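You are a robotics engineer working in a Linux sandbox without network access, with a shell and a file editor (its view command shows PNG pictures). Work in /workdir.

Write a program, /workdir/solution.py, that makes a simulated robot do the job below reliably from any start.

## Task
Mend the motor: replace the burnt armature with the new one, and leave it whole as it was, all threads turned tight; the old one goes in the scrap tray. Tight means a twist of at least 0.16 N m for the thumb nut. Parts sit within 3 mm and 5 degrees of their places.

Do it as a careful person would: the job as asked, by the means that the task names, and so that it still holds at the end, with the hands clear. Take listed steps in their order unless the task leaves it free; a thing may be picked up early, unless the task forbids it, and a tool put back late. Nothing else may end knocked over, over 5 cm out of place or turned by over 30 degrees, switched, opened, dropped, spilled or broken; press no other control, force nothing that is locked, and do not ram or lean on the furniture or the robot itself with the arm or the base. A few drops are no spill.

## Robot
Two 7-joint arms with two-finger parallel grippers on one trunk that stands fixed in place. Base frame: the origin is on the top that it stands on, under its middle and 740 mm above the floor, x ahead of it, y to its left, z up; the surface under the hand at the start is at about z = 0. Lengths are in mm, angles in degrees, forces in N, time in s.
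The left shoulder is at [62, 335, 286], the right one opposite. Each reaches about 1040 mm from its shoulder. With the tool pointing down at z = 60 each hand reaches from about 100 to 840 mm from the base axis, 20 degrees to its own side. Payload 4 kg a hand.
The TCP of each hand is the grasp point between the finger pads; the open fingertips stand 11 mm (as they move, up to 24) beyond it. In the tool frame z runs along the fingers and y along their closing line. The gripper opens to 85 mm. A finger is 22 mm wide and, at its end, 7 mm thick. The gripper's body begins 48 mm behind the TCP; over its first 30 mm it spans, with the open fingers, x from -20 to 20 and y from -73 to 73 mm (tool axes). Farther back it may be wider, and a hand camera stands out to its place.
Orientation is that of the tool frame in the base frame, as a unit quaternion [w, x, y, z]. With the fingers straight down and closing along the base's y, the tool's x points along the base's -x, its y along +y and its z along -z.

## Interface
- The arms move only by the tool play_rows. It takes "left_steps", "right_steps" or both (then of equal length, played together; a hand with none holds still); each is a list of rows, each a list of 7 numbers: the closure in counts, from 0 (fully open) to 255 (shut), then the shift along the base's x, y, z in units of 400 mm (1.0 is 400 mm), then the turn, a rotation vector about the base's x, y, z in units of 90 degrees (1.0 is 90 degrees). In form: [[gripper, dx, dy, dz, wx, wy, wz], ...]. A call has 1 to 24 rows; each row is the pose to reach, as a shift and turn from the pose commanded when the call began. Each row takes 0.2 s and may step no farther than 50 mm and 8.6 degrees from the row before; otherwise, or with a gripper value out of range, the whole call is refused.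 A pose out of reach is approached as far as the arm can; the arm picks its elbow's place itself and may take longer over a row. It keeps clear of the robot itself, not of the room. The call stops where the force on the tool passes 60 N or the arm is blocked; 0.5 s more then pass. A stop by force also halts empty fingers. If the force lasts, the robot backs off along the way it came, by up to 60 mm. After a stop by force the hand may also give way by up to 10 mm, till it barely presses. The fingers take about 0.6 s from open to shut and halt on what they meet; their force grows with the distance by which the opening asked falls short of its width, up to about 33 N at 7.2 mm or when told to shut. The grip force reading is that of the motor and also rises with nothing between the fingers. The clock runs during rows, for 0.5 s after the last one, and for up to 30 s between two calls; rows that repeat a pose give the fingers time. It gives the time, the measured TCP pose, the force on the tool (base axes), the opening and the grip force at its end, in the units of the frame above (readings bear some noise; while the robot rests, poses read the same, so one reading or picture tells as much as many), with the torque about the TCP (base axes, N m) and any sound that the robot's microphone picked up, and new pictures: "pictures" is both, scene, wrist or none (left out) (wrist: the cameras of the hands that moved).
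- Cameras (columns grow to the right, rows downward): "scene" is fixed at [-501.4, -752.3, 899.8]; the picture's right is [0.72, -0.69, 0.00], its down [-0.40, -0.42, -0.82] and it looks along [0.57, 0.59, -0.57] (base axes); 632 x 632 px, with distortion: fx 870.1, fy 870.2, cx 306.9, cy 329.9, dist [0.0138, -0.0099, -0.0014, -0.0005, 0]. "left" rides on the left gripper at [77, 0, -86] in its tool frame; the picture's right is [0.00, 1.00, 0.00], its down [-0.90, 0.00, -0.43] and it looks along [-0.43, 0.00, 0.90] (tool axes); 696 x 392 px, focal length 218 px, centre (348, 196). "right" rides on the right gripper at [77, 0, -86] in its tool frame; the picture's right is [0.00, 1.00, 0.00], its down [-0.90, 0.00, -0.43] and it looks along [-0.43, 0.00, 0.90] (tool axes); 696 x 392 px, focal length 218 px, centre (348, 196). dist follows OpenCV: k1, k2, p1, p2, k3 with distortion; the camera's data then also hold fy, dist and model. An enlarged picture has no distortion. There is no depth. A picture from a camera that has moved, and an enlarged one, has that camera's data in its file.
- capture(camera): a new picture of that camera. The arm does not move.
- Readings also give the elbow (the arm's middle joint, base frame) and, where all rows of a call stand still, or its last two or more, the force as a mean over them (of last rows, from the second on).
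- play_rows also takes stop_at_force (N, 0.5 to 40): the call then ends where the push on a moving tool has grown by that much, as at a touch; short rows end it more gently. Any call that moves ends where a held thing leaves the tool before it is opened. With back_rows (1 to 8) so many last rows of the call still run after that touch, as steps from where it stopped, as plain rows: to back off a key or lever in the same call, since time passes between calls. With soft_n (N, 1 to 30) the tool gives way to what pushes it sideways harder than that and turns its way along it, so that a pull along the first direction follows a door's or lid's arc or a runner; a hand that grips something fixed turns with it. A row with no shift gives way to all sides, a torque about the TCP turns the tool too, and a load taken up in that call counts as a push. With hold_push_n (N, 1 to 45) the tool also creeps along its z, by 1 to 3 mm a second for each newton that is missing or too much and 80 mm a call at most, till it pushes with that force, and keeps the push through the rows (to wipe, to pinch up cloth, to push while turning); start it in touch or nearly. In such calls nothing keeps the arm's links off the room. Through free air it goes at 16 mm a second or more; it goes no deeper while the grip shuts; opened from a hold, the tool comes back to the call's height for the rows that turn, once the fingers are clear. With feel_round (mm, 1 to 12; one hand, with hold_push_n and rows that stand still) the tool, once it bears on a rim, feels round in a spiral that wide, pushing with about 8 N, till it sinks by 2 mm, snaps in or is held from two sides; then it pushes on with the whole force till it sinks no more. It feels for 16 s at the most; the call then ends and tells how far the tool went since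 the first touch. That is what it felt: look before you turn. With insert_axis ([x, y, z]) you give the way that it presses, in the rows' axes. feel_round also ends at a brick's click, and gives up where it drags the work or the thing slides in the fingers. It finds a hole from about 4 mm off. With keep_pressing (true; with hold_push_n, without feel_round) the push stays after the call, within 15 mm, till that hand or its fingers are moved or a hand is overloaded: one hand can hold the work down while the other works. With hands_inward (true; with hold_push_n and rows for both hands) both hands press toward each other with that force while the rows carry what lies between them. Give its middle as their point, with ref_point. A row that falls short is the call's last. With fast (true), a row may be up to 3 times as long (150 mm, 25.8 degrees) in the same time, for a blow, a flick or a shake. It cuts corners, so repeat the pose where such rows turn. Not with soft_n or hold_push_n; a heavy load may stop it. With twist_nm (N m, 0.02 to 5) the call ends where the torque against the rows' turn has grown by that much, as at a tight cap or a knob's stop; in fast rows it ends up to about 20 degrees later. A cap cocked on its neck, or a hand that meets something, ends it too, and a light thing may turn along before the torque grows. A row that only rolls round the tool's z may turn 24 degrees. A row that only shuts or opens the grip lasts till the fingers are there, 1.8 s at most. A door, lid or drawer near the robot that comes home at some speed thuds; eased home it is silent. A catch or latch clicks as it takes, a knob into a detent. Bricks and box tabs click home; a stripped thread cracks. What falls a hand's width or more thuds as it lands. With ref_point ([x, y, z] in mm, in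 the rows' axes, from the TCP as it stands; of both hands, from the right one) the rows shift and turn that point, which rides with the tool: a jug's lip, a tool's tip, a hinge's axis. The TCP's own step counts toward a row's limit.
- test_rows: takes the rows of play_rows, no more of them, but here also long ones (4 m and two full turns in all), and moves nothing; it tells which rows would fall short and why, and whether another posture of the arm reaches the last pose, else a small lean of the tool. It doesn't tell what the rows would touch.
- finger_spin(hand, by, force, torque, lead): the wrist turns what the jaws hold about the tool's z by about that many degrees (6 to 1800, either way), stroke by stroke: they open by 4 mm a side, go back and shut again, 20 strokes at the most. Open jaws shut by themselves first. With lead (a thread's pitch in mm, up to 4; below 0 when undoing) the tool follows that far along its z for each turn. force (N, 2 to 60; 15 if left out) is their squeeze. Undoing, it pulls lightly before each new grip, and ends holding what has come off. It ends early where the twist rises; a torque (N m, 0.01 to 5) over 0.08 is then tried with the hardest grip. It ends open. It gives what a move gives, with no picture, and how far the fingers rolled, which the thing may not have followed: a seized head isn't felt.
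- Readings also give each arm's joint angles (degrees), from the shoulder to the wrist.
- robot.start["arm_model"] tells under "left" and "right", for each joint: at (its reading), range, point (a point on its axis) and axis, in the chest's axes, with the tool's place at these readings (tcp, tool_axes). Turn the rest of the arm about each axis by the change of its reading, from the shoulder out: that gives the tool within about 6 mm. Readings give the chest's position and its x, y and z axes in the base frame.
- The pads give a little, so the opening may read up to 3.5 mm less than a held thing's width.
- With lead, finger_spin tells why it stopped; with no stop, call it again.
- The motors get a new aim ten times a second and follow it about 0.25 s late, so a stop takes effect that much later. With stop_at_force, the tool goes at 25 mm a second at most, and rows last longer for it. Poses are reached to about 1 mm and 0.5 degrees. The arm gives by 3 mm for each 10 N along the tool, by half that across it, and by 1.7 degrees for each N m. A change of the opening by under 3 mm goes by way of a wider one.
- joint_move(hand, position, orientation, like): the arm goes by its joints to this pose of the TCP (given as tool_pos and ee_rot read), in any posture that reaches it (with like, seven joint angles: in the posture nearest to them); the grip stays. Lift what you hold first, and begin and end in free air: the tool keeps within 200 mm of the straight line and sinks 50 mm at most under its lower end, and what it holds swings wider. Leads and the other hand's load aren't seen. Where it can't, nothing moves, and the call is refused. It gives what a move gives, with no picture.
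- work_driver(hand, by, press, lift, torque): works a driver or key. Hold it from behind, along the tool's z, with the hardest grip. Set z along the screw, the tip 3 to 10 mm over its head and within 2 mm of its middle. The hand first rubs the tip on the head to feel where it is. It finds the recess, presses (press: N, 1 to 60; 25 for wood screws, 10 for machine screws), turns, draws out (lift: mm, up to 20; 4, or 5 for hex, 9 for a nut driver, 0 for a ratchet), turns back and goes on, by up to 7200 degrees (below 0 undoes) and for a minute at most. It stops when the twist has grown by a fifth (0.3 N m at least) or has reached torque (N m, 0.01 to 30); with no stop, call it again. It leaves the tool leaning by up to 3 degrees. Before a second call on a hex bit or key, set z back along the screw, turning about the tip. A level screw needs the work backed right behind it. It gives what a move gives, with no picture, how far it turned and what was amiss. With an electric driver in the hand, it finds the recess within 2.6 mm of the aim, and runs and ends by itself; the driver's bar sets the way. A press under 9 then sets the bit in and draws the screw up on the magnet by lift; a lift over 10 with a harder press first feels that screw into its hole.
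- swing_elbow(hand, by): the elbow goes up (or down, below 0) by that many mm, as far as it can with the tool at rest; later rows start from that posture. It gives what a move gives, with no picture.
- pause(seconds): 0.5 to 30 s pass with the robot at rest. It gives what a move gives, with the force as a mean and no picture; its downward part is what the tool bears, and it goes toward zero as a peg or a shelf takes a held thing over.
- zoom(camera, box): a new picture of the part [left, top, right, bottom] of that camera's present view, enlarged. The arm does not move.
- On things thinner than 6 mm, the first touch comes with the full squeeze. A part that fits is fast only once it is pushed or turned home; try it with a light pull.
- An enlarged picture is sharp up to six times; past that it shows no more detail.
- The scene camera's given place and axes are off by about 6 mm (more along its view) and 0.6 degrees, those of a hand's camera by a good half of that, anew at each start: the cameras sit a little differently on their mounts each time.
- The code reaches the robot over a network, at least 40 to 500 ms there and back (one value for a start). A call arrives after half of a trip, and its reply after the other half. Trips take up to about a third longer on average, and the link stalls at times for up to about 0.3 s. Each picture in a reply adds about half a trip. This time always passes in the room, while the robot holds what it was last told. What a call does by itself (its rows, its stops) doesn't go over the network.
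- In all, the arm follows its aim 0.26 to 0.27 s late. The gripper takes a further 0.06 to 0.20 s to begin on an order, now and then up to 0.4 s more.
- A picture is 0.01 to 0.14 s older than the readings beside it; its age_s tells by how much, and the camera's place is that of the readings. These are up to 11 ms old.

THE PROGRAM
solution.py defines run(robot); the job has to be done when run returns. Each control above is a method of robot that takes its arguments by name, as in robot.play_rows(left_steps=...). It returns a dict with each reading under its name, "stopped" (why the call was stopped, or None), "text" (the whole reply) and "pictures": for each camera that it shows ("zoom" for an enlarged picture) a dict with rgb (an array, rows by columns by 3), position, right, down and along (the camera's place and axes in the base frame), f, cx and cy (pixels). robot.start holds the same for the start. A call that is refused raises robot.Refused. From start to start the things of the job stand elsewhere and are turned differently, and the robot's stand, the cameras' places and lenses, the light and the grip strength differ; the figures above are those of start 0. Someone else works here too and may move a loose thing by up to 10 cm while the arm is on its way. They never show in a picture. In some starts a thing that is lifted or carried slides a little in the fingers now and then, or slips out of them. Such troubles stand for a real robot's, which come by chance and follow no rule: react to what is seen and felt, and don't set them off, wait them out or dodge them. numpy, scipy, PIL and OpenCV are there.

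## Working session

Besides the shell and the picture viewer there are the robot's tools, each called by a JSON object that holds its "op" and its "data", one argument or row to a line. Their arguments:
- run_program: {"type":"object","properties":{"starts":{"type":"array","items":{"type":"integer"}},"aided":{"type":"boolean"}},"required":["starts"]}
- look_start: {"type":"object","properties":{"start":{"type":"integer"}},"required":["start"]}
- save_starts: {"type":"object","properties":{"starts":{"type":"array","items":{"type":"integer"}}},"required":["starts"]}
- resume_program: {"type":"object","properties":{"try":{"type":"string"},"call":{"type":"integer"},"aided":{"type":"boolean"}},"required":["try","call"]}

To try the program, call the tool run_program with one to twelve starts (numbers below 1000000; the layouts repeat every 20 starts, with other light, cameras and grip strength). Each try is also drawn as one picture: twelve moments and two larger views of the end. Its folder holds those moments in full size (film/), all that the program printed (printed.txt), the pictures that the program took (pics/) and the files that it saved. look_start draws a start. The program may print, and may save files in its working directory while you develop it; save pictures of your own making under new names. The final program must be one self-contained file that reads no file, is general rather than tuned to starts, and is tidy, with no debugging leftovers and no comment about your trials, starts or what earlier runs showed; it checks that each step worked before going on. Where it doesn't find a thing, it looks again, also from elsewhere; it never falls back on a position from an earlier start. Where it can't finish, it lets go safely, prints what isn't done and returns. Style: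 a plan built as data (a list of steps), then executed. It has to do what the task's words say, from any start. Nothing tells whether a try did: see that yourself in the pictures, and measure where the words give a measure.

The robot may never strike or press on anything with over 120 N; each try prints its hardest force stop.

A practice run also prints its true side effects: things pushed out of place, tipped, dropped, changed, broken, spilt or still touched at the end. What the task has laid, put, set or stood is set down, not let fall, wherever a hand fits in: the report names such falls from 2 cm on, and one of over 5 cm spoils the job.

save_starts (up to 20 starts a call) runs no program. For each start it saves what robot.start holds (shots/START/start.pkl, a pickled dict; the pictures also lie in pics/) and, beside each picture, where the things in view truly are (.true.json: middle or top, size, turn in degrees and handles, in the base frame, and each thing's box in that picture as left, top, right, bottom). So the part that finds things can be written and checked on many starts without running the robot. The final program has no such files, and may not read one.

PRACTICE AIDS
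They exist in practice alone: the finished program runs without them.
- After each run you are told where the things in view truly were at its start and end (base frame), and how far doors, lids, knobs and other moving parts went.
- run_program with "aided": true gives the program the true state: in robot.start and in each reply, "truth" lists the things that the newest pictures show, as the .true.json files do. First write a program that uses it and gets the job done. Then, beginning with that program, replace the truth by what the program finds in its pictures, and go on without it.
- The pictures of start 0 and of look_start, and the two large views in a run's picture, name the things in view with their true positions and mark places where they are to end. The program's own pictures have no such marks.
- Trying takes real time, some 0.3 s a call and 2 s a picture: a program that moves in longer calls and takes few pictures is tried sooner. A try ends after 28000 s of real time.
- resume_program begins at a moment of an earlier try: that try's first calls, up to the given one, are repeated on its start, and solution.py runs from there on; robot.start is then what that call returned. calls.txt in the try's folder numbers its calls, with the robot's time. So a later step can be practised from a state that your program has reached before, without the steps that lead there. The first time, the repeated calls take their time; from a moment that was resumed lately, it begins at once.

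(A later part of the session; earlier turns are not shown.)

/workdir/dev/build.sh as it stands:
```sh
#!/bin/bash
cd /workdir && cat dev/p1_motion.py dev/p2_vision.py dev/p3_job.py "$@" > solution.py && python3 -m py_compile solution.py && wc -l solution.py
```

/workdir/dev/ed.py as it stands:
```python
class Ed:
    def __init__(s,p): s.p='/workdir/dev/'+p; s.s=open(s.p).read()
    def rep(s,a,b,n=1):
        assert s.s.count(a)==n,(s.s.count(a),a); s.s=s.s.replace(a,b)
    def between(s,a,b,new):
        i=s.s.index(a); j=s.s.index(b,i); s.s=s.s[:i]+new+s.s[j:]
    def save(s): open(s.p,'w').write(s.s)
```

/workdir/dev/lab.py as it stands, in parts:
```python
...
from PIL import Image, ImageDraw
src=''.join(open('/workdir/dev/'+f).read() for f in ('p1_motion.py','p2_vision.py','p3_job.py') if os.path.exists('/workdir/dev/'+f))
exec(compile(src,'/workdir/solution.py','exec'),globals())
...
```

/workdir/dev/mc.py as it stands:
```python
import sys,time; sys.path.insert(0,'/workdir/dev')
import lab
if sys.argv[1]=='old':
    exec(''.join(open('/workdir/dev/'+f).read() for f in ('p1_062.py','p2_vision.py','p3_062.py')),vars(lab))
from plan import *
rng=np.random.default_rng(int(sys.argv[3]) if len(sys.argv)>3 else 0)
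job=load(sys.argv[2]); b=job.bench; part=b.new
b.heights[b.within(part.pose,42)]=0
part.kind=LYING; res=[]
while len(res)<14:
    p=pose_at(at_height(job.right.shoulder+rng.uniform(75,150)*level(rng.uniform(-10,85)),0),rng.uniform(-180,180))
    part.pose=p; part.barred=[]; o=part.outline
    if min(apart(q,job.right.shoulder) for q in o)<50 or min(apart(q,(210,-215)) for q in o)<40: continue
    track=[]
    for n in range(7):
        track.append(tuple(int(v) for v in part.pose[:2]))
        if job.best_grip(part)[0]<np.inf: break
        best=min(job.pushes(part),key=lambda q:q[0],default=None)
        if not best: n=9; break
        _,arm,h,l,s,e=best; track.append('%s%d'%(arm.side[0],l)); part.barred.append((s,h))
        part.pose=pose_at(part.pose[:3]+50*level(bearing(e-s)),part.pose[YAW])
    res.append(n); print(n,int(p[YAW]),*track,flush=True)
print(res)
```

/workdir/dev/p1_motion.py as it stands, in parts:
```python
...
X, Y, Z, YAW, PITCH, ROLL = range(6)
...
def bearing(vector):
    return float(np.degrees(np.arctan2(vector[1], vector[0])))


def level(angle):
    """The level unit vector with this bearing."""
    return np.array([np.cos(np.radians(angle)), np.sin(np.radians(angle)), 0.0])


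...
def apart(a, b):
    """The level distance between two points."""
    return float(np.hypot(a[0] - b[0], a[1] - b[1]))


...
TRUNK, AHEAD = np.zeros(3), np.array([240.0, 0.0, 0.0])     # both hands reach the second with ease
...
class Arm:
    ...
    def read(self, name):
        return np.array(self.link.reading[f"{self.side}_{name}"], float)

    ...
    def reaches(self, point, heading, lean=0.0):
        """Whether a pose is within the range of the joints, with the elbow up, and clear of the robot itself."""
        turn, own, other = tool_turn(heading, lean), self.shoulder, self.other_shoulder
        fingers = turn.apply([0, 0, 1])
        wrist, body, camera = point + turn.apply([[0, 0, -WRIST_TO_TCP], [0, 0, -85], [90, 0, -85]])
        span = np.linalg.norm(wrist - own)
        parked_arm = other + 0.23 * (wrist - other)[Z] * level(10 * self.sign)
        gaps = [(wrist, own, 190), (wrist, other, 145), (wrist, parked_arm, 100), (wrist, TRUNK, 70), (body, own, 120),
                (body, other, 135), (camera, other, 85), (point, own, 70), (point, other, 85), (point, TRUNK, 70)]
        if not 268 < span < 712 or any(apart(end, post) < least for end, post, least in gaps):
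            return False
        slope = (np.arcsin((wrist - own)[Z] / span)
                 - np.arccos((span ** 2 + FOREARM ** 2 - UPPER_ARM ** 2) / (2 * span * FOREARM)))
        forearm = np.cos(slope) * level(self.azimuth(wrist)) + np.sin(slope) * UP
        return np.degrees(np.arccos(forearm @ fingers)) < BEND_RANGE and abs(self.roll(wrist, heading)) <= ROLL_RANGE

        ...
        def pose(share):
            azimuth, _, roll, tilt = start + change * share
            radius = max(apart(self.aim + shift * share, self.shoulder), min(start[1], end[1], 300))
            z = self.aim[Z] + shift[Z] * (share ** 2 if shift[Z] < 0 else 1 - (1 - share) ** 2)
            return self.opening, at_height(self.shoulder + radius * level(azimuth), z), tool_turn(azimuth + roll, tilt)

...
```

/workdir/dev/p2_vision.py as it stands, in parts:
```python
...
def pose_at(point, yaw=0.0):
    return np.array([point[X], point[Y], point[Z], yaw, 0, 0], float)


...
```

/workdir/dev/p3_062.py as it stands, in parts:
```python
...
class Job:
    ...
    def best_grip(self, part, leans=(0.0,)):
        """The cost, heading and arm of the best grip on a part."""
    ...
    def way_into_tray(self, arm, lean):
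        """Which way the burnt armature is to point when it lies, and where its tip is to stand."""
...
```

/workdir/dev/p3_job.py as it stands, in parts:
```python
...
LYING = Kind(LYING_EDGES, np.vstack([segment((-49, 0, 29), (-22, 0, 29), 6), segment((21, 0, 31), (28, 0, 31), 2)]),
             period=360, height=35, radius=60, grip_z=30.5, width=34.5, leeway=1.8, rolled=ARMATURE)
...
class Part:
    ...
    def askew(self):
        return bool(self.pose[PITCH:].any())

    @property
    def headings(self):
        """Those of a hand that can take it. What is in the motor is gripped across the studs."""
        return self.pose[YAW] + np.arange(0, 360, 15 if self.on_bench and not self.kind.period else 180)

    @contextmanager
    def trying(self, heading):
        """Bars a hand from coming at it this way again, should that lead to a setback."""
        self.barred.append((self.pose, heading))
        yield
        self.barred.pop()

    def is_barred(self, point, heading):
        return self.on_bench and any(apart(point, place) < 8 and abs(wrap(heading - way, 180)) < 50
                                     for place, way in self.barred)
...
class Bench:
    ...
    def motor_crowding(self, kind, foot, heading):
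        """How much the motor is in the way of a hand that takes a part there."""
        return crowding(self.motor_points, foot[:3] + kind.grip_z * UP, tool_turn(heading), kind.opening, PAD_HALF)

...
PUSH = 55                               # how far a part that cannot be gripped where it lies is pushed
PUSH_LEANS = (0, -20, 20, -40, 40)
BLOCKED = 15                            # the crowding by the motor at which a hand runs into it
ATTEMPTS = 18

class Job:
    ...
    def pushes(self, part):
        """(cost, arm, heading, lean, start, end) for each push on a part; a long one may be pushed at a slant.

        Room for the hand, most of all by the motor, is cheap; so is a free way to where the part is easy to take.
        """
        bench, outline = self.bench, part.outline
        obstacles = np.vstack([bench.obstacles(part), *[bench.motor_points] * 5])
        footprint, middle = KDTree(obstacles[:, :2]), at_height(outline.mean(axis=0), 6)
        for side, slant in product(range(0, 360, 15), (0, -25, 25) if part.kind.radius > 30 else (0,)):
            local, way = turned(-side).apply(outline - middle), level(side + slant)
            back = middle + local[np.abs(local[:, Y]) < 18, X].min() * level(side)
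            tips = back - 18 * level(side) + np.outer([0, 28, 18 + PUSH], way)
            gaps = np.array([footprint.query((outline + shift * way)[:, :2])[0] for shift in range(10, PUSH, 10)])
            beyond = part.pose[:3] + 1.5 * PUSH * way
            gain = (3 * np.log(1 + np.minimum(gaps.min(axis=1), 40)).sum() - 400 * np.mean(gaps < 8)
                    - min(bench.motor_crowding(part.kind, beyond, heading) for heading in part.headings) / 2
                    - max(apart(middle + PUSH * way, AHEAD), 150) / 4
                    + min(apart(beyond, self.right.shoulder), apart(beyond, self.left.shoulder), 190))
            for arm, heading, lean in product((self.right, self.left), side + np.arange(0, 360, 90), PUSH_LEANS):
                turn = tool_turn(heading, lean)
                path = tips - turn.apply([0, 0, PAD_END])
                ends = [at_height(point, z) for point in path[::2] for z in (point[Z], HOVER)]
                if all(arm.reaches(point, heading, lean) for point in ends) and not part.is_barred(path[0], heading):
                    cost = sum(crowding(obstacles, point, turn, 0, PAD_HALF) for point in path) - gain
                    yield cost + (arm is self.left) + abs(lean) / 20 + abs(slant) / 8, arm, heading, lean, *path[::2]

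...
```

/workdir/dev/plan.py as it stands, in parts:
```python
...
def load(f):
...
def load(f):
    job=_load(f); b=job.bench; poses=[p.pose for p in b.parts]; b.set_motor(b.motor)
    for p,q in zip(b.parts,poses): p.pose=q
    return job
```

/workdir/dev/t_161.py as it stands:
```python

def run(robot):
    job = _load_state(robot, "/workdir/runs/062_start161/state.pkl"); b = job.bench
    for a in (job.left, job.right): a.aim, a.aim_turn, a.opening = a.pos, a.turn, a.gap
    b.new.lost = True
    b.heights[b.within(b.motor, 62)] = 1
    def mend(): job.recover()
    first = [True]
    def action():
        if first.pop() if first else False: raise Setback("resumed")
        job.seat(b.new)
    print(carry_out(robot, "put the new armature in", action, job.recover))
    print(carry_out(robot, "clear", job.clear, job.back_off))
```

View /workdir/runs/067_start161/film.png

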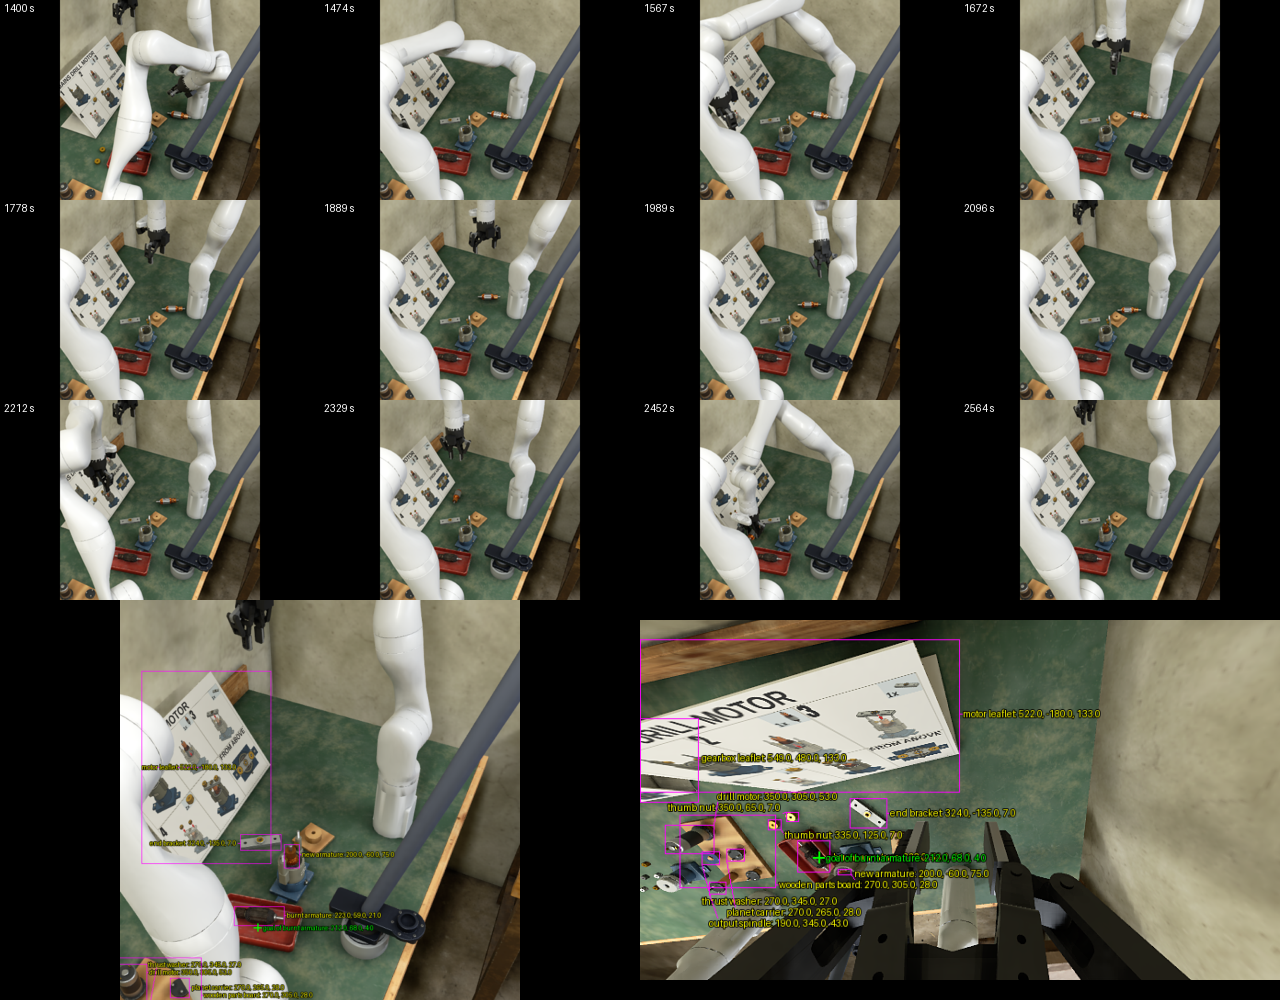

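```bash
cd /workdir && python3 - <<'EOF'
import sys; sys.path.insert(0,'dev')
from ed import Ed
e=Ed('p1_motion.py')
e.rep("(point, own, 70), (point, other, 85)","(point, own, 85), (point, other, 85)")
e.save()
e=Ed('p3_job.py')
e.rep('''    @contextmanager
    def trying(self, heading):''','''    def gives_to(self, way):
        """How it moves under a push that way: a lying armature rolls, unless it is pushed end on."""
        across = level(self.pose[YAW] + 90)
        return across * (way @ across) if self.kind is LYING and abs(way @ across) > 0.2 else way

    @contextmanager
    def trying(self, heading):''')
e.between('''            gaps = np.array([footprint.query''','''            for arm, heading, lean in product((self.right, self.left), side''','''            goes = part.gives_to(way)
            gaps = np.array([footprint.query((outline + shift * goes)[:, :2])[0] for shift in range(10, PUSH, 10)])
            beyond = part.pose[:3] + 1.5 * PUSH * goes
            gain = (3 * np.log(1 + np.minimum(gaps.min(axis=1), 40)).sum() - 400 * np.mean(gaps < 8)
                    - min(bench.motor_crowding(part.kind, beyond, heading) for heading in part.headings) / 2
                    - max(apart(middle + PUSH * goes, AHEAD), 150) / 4
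                    + min(apart(beyond, self.right.shoulder), apart(beyond, self.left.shoulder), 240))
''')
e.save()
s=open('dev/mc.py').read()
s=s.replace("part.pose=pose_at(part.pose[:3]+50*level(bearing(e-s)),part.pose[YAW])","w=level(bearing(e-s)); ac=level(part.pose[YAW]+90); g=ac*np.sign(w@ac)*(25+45*abs(w@ac)) if abs(w@ac)>0.2 else 50*w; part.pose=pose_at(part.pose[:3]+g,part.pose[YAW])")
s=s.replace("rng.uniform(75,150)*level(rng.uniform(-10,85))","rng.uniform(75,175)*level(rng.uniform(-25,85))")
open('dev/mc.py','w').write(s)
EOF
(timeout 500 python3 dev/mc.py old 058_start141/state_178 > /tmp/mc_old.txt 2>&1 & timeout 500 python3 dev/mc.py new 058_start141/state_178 > /tmp/mc_new.txt 2>&1; wait); tail -1 /tmp/mc_old.txt; cat /tmp/mc_new.txt
```

```text
[2, 6, 3, 2, 6, 1, 1, 5, 2, 2, 1, 0, 6, 6]
1 -165 (198, -318) r-40 (245, -301)
2 148 (93, -260) l-20 (134, -289) r-40 (170, -230)
3 82 (209, -388) r-40 (278, -397) r-20 (291, -348) r20 (291, -298)
2 14 (91, -243) l20 (80, -200) l20 (64, -140)
1 -169 (157, -291) r-40 (204, -274)
1 178 (190, -289) r-40 (240, -285)
1 156 (96, -211) l-20 (55, -183)
2 -64 (147, -261) l-20 (134, -213) l-20 (121, -165)
4 -39 (191, -301) l-20 (226, -337) r-40 (270, -362) r-20 (314, -307) r-20 (357, -253)
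1 44 (224, -330) r-40 (265, -301)
1 -158 (91, -236) l20 (68, -176)
0 -161 (214, -328)
1 -147 (175, -336) r-40 (220, -315)
2 61 (191, -311) r-40 (253, -344) r-20 (278, -301)
[1, 2, 3, 2, 1, 1, 1, 2, 4, 1, 1, 0, 1, 2]
```

```bash
cd /workdir && cat > dev/same.py <<'EOF'
import sys; sys.path.insert(0,'/workdir/dev')
import lab
if sys.argv[1]=='old':
    exec(''.join(open('/workdir/dev/'+f).read() for f in ('p1_062.py','p2_vision.py','p3_062.py')),vars(lab))
from plan import *
for d in sorted(glob.glob('/workdir/runs/058_start*')+glob.glob('/workdir/runs/055_start*')):
    fs=sorted(glob.glob(d+'/state_*.pkl'),key=lambda f:int(f.split('_')[-1][:-4]))
    if len(fs)<12: continue
    job=load(fs[10][len('/workdir/runs/'):-4]); b=job.bench
    for p in b.parts: p.missed=[]
    h,tip=job.way_into_tray(job.right,22.0); c,g,a=job.best_grip(b.new)
    print(d[-3:],round(h),tip.round(),round(c,2),g,a and a.side)
EOF
python3 dev/same.py old > /tmp/a.txt 2>&1; python3 dev/same.py new > /tmp/b.txt 2>&1; wc -l /tmp/a.txt; diff /tmp/a.txt /tmp/b.txt && echo same; head -3 /tmp/b.txt
dev/build.sh dev/hook.py dev/t_161.py
```

```text
19 /tmp/a.txt
same
125 194 [164. 217.   4.] 1.0 285.0 left
126 30 [282. 291.   4.] 0.0 45.0 right
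127 180 [164. 218.   4.] 0.02 45.0 right
1586 solution.py
```

{"op": "resume_program", "data": {
  "try": "062_start161",
  "call": 450
}}

```text
start 161: the program ran to its end; ended at 3105 s after 571 calls; force stops 0; side effects: none; picture: runs/068_start161/film.png
truly, at the start (base frame, mm): new armature middle [227.0, -288.0, 59.0], turned -142.0 degrees; end bracket middle [200.0, -60.0, 129.0], turned -90.0 degrees; thumb nut middle [200.0, -24.0, 139.0], turned -90.0 degrees; thumb nut middle [200.0, -96.0, 139.0], turned -90.0 degrees; burnt armature middle [200.0, -60.0, 75.0], turned -90.0 degrees; scrap tray top [212.0, 68.0, 4.0], turned -77.0 degrees; motor leaflet middle [522.0, -180.0, 133.0], turned -87.0 degrees
truly, at the end (base frame, mm): new armature middle [200.0, -60.0, 75.0], turned 53.0 degrees; end bracket middle [343.0, -146.0, 7.0], turned -136.0 degrees; thumb nut middle [335.0, 125.0, 7.0], turned -29.0 degrees; thumb nut middle [350.0, 65.0, 7.0], turned 117.0 degrees; burnt armature middle [223.0, 59.0, 21.0], turned 107.0 degrees; scrap tray top [212.0, 68.0, 4.0], turned -77.0 degrees; gearbox leaflet middle [549.0, 480.0, 133.0], turned -90.0 degrees; drill motor middle [350.0, 305.0, 53.0], turned 90.0 degrees; motor leaflet middle [522.0, -180.0, 133.0], turned -87.0 degrees; thrust washer middle [270.0, 345.0, 27.0], turned 90.0 degrees; planet carrier middle [270.0, 265.0, 28.0], turned 140.0 degrees; wooden parts board middle [270.0, 305.0, 28.0], turned -90.0 degrees; output spindle middle [190.0, 345.0, 43.0], turned 90.0 degrees
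put the new armature in: resumed
put the new armature in: the left arm fell short of its aim
put the new armature in: the new armature had to be pushed clear first
put the new armature in: the new armature had to be pushed clear first
put the new armature in: the new armature had to be pushed clear first
put the new armature in: the new armature had to be pushed clear first
put the new armature in: the new armature had to be pushed clear first
put the new armature in: what the right hand held has slipped out
put the new armature in: what the right hand held has slipped out
put the new armature in: the new armature did not stay as it was put
put the new armature in: what the right hand held has slipped out
True
True
```

```bash
cd /workdir && cp dev/sol_062.py solution.py; grep -E "####|found|   push |fell|out of reach|blocked|!! seat" runs/068_start161/log.txt | cut -c1-360
```

```text
   1 1402.6 #### STEP put the new armature in
   3 1404.8     play_ l 7  [153.8, -227.0, 194.8] F [-0.4, 0.3, 0.2] T [-0.02, -0.01, -0.01] gap 34.7 0.1 J [79.0, 44.0, -38.0, 86.0, 67.0, 78.0, -123.0]  ['left hand out of reach, approached as far as the arm can: row 1 (row 1: the arm would meet the other arm; short by 8.0 mm and 2.0 degrees)']
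   4 1408.1 !! back_off Setback('the left arm fell short of its aim')
   4 1408.1 !! recover Setback('the left arm fell short of its aim')
  35 1510.0    found new armature LYING [130.2, -261.2, 0.0, 11.5, 0.0, 0.0]
  35 1510.0    push -39.2 left 225 40 [159.7, -288.9, 22.9] [108.1, -237.2, 22.9]
  45 1549.1 !! seat Setback('the new armature had to be pushed clear first')
 136 1834.0    found new armature LYING [89.0, -224.3, 0.4, 48.1, 0.6, -22.4]
 136 1834.0    push -138.9 left 180 20 [131.5, -229.9, 26.7] [65.3, -199.1, 26.7]
 145 1871.2 !! seat Setback('the new armature had to be pushed clear first')
 224 2126.3    found new armature LYING [9.9, -216.8, 0.0, 100.6, 0.0, 0.0]
 224 2126.3    push -126.8 right 165 -40 [-17.3, -289.6, 22.9] [-30.0, -217.7, 22.9]
 231 2154.8 !! seat Setback('the new armature had to be pushed clear first')
 261 2254.2    found new armature LYING [35.6, -211.2, 0.0, 100.5, 0.0, 0.0]
 261 2254.2    push -116.5 right 510 -40 [-17.8, -194.0, 22.9] [55.0, -200.3, 22.9]
 268 2283.5 !! seat Setback('the new armature had to be pushed clear first')
 286 2350.6    found new armature LYING [93.0, -200.2, 0.0, 99.3, 0.0, 0.0]
 286 2350.6    push -163.9 left 345 20 [45.2, -201.9, 26.7] [117.1, -189.3, 26.7]
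 295 2389.8 !! seat Setback('the new armature had to be pushed clear first')
 319 2471.2    found new armature LYING [143.9, -211.7, 0.0, 58.2, 0.0, 0.0]
 380 2617.7    found new armature ARMATURE [347.7, -273.7, 0.0, 100.8, 0.0, 0.0]
 397 2645.4 !! seat Setback('what the right hand held has slipped out')
 415 2706.9    found new armature LYING [299.0, -119.7, 0.0, -31.1, 0.0, 0.0]
 431 2737.9 !! seat Setback('what the right hand held has slipped out')
 438 2749.5    found new armature LYING [301.8, -122.1, 0.0, -32.0, 0.0, 0.0]
 491 2890.7    found new armature LYING [360.2, -330.2, 0.0, -253.6, 0.0, 0.0]
 491 2890.7 !! seat Setback('the new armature did not stay as it was put')
 500 2919.6 !! seat Setback('what the right hand held has slipped out')
 524 3001.2    found new armature LYING [373.2, -383.5, 0.0, -255.6, 0.0, 0.0]
 542 3049.1    found new armature ARMATURE [374.7, -384.5, 0.0, 104.6, 0.0, 0.0]
 568 3097.7 #### STEP clear
```

View /workdir/runs/068_start161/film.png

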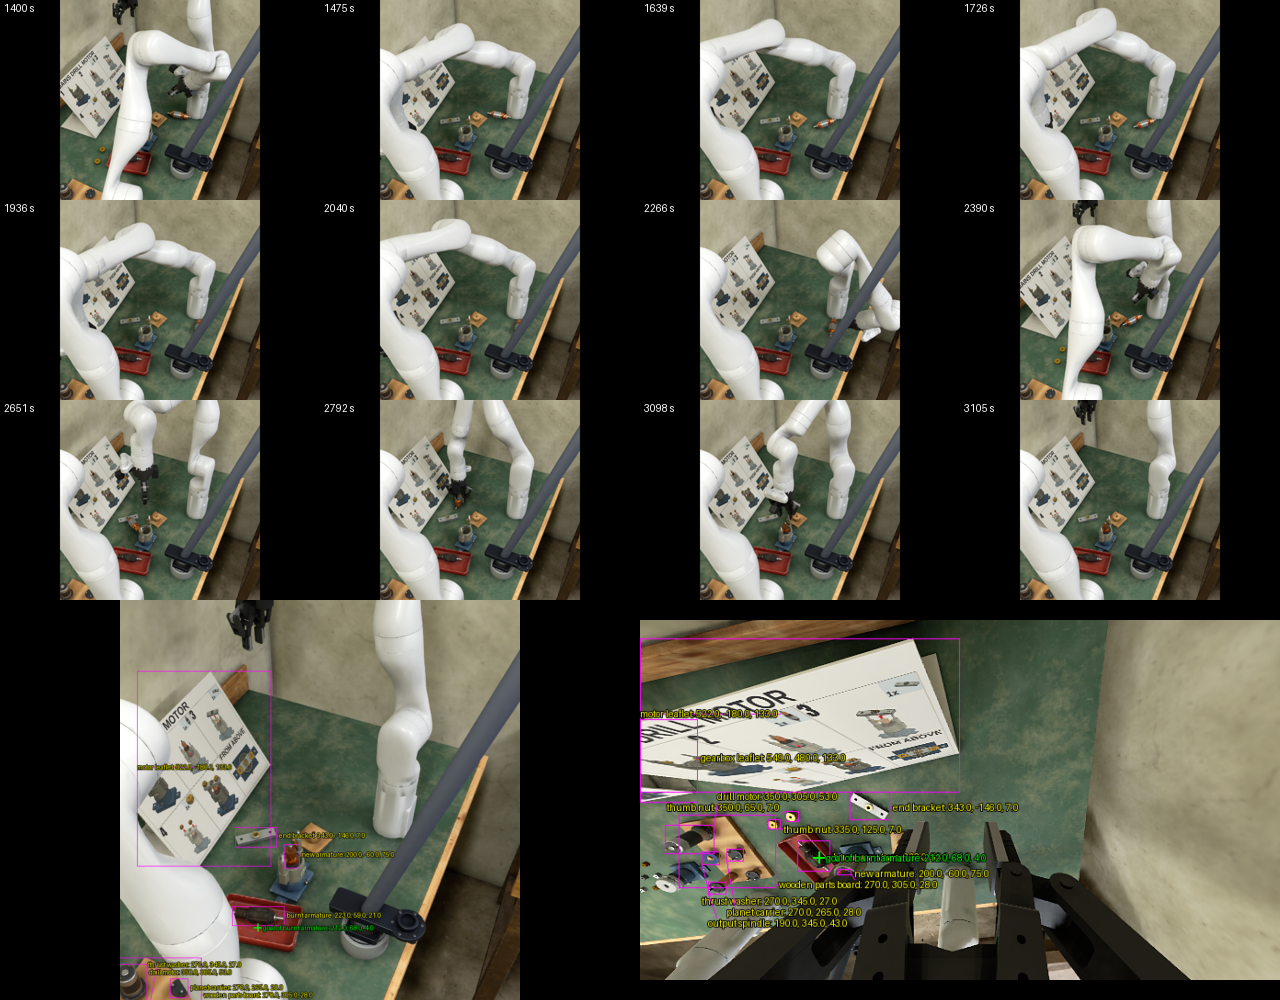

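```bash
cd /workdir && python3 - <<'EOF'
import sys; sys.path.insert(0,'dev')
from ed import Ed
e=Ed('p3_job.py')
e.rep('''                    - max(apart(middle + PUSH * goes, AHEAD), 150) / 4
''','''                    - max(apart(middle + PUSH * goes, AHEAD), 150) / 4 - 2 * max(NEAR_EDGE - beyond[X], 0)
''')
e.rep('''PUSH_LEANS = (0, -20, 20, -40, 40)
''','''PUSH_LEANS = (0, -20, 20, -40, 40)
NEAR_EDGE = 70                          # with less x, a part is too near the edge of the bench
''')
e.save()
EOF
(timeout 400 python3 dev/mc.py new 058_start141/state_178 1 > /tmp/mc_new1.txt 2>&1 & timeout 400 python3 dev/mc.py new 058_start141/state_178 > /tmp/mc_new.txt 2>&1; wait); cat /tmp/mc_new.txt /tmp/mc_new1.txt
dev/build.sh && awk 'length>120' solution.py | wc -l; python3 -m pyflakes solution.py 2>&1 | head; diff dev/sol_062.py solution.py; cp solution.py dev/sol_069.py
```

```text
1 -165 (198, -318) r-40 (245, -301)
2 148 (93, -260) l-20 (134, -289) r-40 (170, -230)
3 82 (209, -388) r-40 (278, -397) r-20 (291, -348) r20 (291, -298)
2 14 (91, -243) l20 (80, -200) l20 (125, -179)
1 -169 (157, -291) r-40 (204, -274)
1 178 (190, -289) r-40 (240, -285)
1 156 (96, -211) l20 (116, -166)
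2 -64 (147, -261) l-20 (134, -213) l-20 (121, -165)
4 -39 (191, -301) l-20 (226, -337) r-40 (270, -362) r-20 (314, -307) r-20 (357, -253)
1 44 (224, -330) r-40 (265, -301)
1 -158 (91, -236) l20 (68, -176)
0 -161 (214, -328)
1 -147 (175, -336) r-40 (220, -315)
2 61 (191, -311) r-40 (253, -344) r-20 (278, -301)
[1, 2, 3, 2, 1, 1, 1, 2, 4, 1, 1, 0, 1, 2]
1 -128 (82, -205) r-40 (118, -170)
0 -27 (227, -302)
0 17 (208, -276)
1 -70 (111, -234) l0 (167, -215)
1 -34 (178, -351) r-40 (218, -294)
1 90 (155, -323) r-40 (222, -323)
6 173 (150, -281) r-40 (155, -238) l20 (151, -276) r-40 (146, -314) r-40 (154, -248) r-40 (150, -286) l-20 (155, -243) l-20
2 169 (161, -343) r-40 (175, -274) l40 (224, -283)
1 44 (183, -356) r-40 (224, -328)
2 126 (116, -272) l-20 (88, -231) l-40 (135, -195)
1 122 (194, -321) r-40 (253, -284)
2 108 (213, -340) r-40 (279, -317) r-20 (345, -295)
1 127 (150, -355) r-40 (205, -313)
0 -10 (111, -177)
[1, 0, 0, 1, 1, 1, 6, 2, 1, 2, 1, 2, 1, 0]
1483 solution.py
0
python3.13: No module named pyflakes
148,150c148,151
<         fingers = tool_turn(heading, lean).apply([0, 0, 1])
<         wrist, other = point - WRIST_TO_TCP * fingers, self.other_shoulder
<         span = np.linalg.norm(wrist - self.shoulder)
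---
>         turn, own, other = tool_turn(heading, lean), self.shoulder, self.other_shoulder
>         fingers = turn.apply([0, 0, 1])
>         wrist, body, camera = point + turn.apply([[0, 0, -WRIST_TO_TCP], [0, 0, -85], [90, 0, -85]])
>         span = np.linalg.norm(wrist - own)
152,154c153,154
<         gaps = [(wrist, self.shoulder, 190), (wrist, other, 145), (wrist, parked_arm, 100), (wrist, TRUNK, 70),
<                 (point, self.shoulder, 120), (point, other, 135), (point, TRUNK, 70),
<                 (point + 90 * level(heading), other, 85)]
---
>         gaps = [(wrist, own, 190), (wrist, other, 145), (wrist, parked_arm, 100), (wrist, TRUNK, 70), (body, own, 120),
>                 (body, other, 135), (camera, other, 85), (point, own, 85), (point, other, 85), (point, TRUNK, 70)]
157c157
<         slope = (np.arcsin((wrist - self.shoulder)[Z] / span)
---
>         slope = (np.arcsin((wrist - own)[Z] / span)
711a712,716
>     def gives_to(self, way):
>         """How it moves under a push that way: a lying armature rolls, unless it is pushed end on."""
>         across = level(self.pose[YAW] + 90)
>         return across * (way @ across) if self.kind is LYING and abs(way @ across) > 0.2 else way
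> 
889a895
> NEAR_EDGE = 70                          # with less x, a part is too near the edge of the bench
1071,1072c1077,1079
<             gaps = np.array([footprint.query((outline + shift * way)[:, :2])[0] for shift in range(10, PUSH, 10)])
<             beyond = part.pose[:3] + 1.5 * PUSH * way
---
>             goes = part.gives_to(way)
>             gaps = np.array([footprint.query((outline + shift * goes)[:, :2])[0] for shift in range(10, PUSH, 10)])
>             beyond = part.pose[:3] + 1.5 * PUSH * goes
1075c1082,1083
<                     - max(apart(middle + PUSH * way, AHEAD), 150) / 4)
---
>                     - max(apart(middle + PUSH * goes, AHEAD), 150) / 4 - 2 * max(NEAR_EDGE - beyond[X], 0)
>                     + min(apart(beyond, self.right.shoulder), apart(beyond, self.left.shoulder), 240))
1406,1407c1414,1419
<             arm.rise(HOVER, 10)
<             arm.climb(LOOKOUT)
---
>             try:
>                 arm.rise(HOVER, 10)
>                 arm.climb(LOOKOUT)
>             except Setback:     # hemmed in by the robot itself; there is more room toward the middle of the bench
>                 arm.line(arm.aim + 60 * level(bearing(AHEAD - arm.aim)), 5, stop_at_force=5.0)
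>                 raise
```

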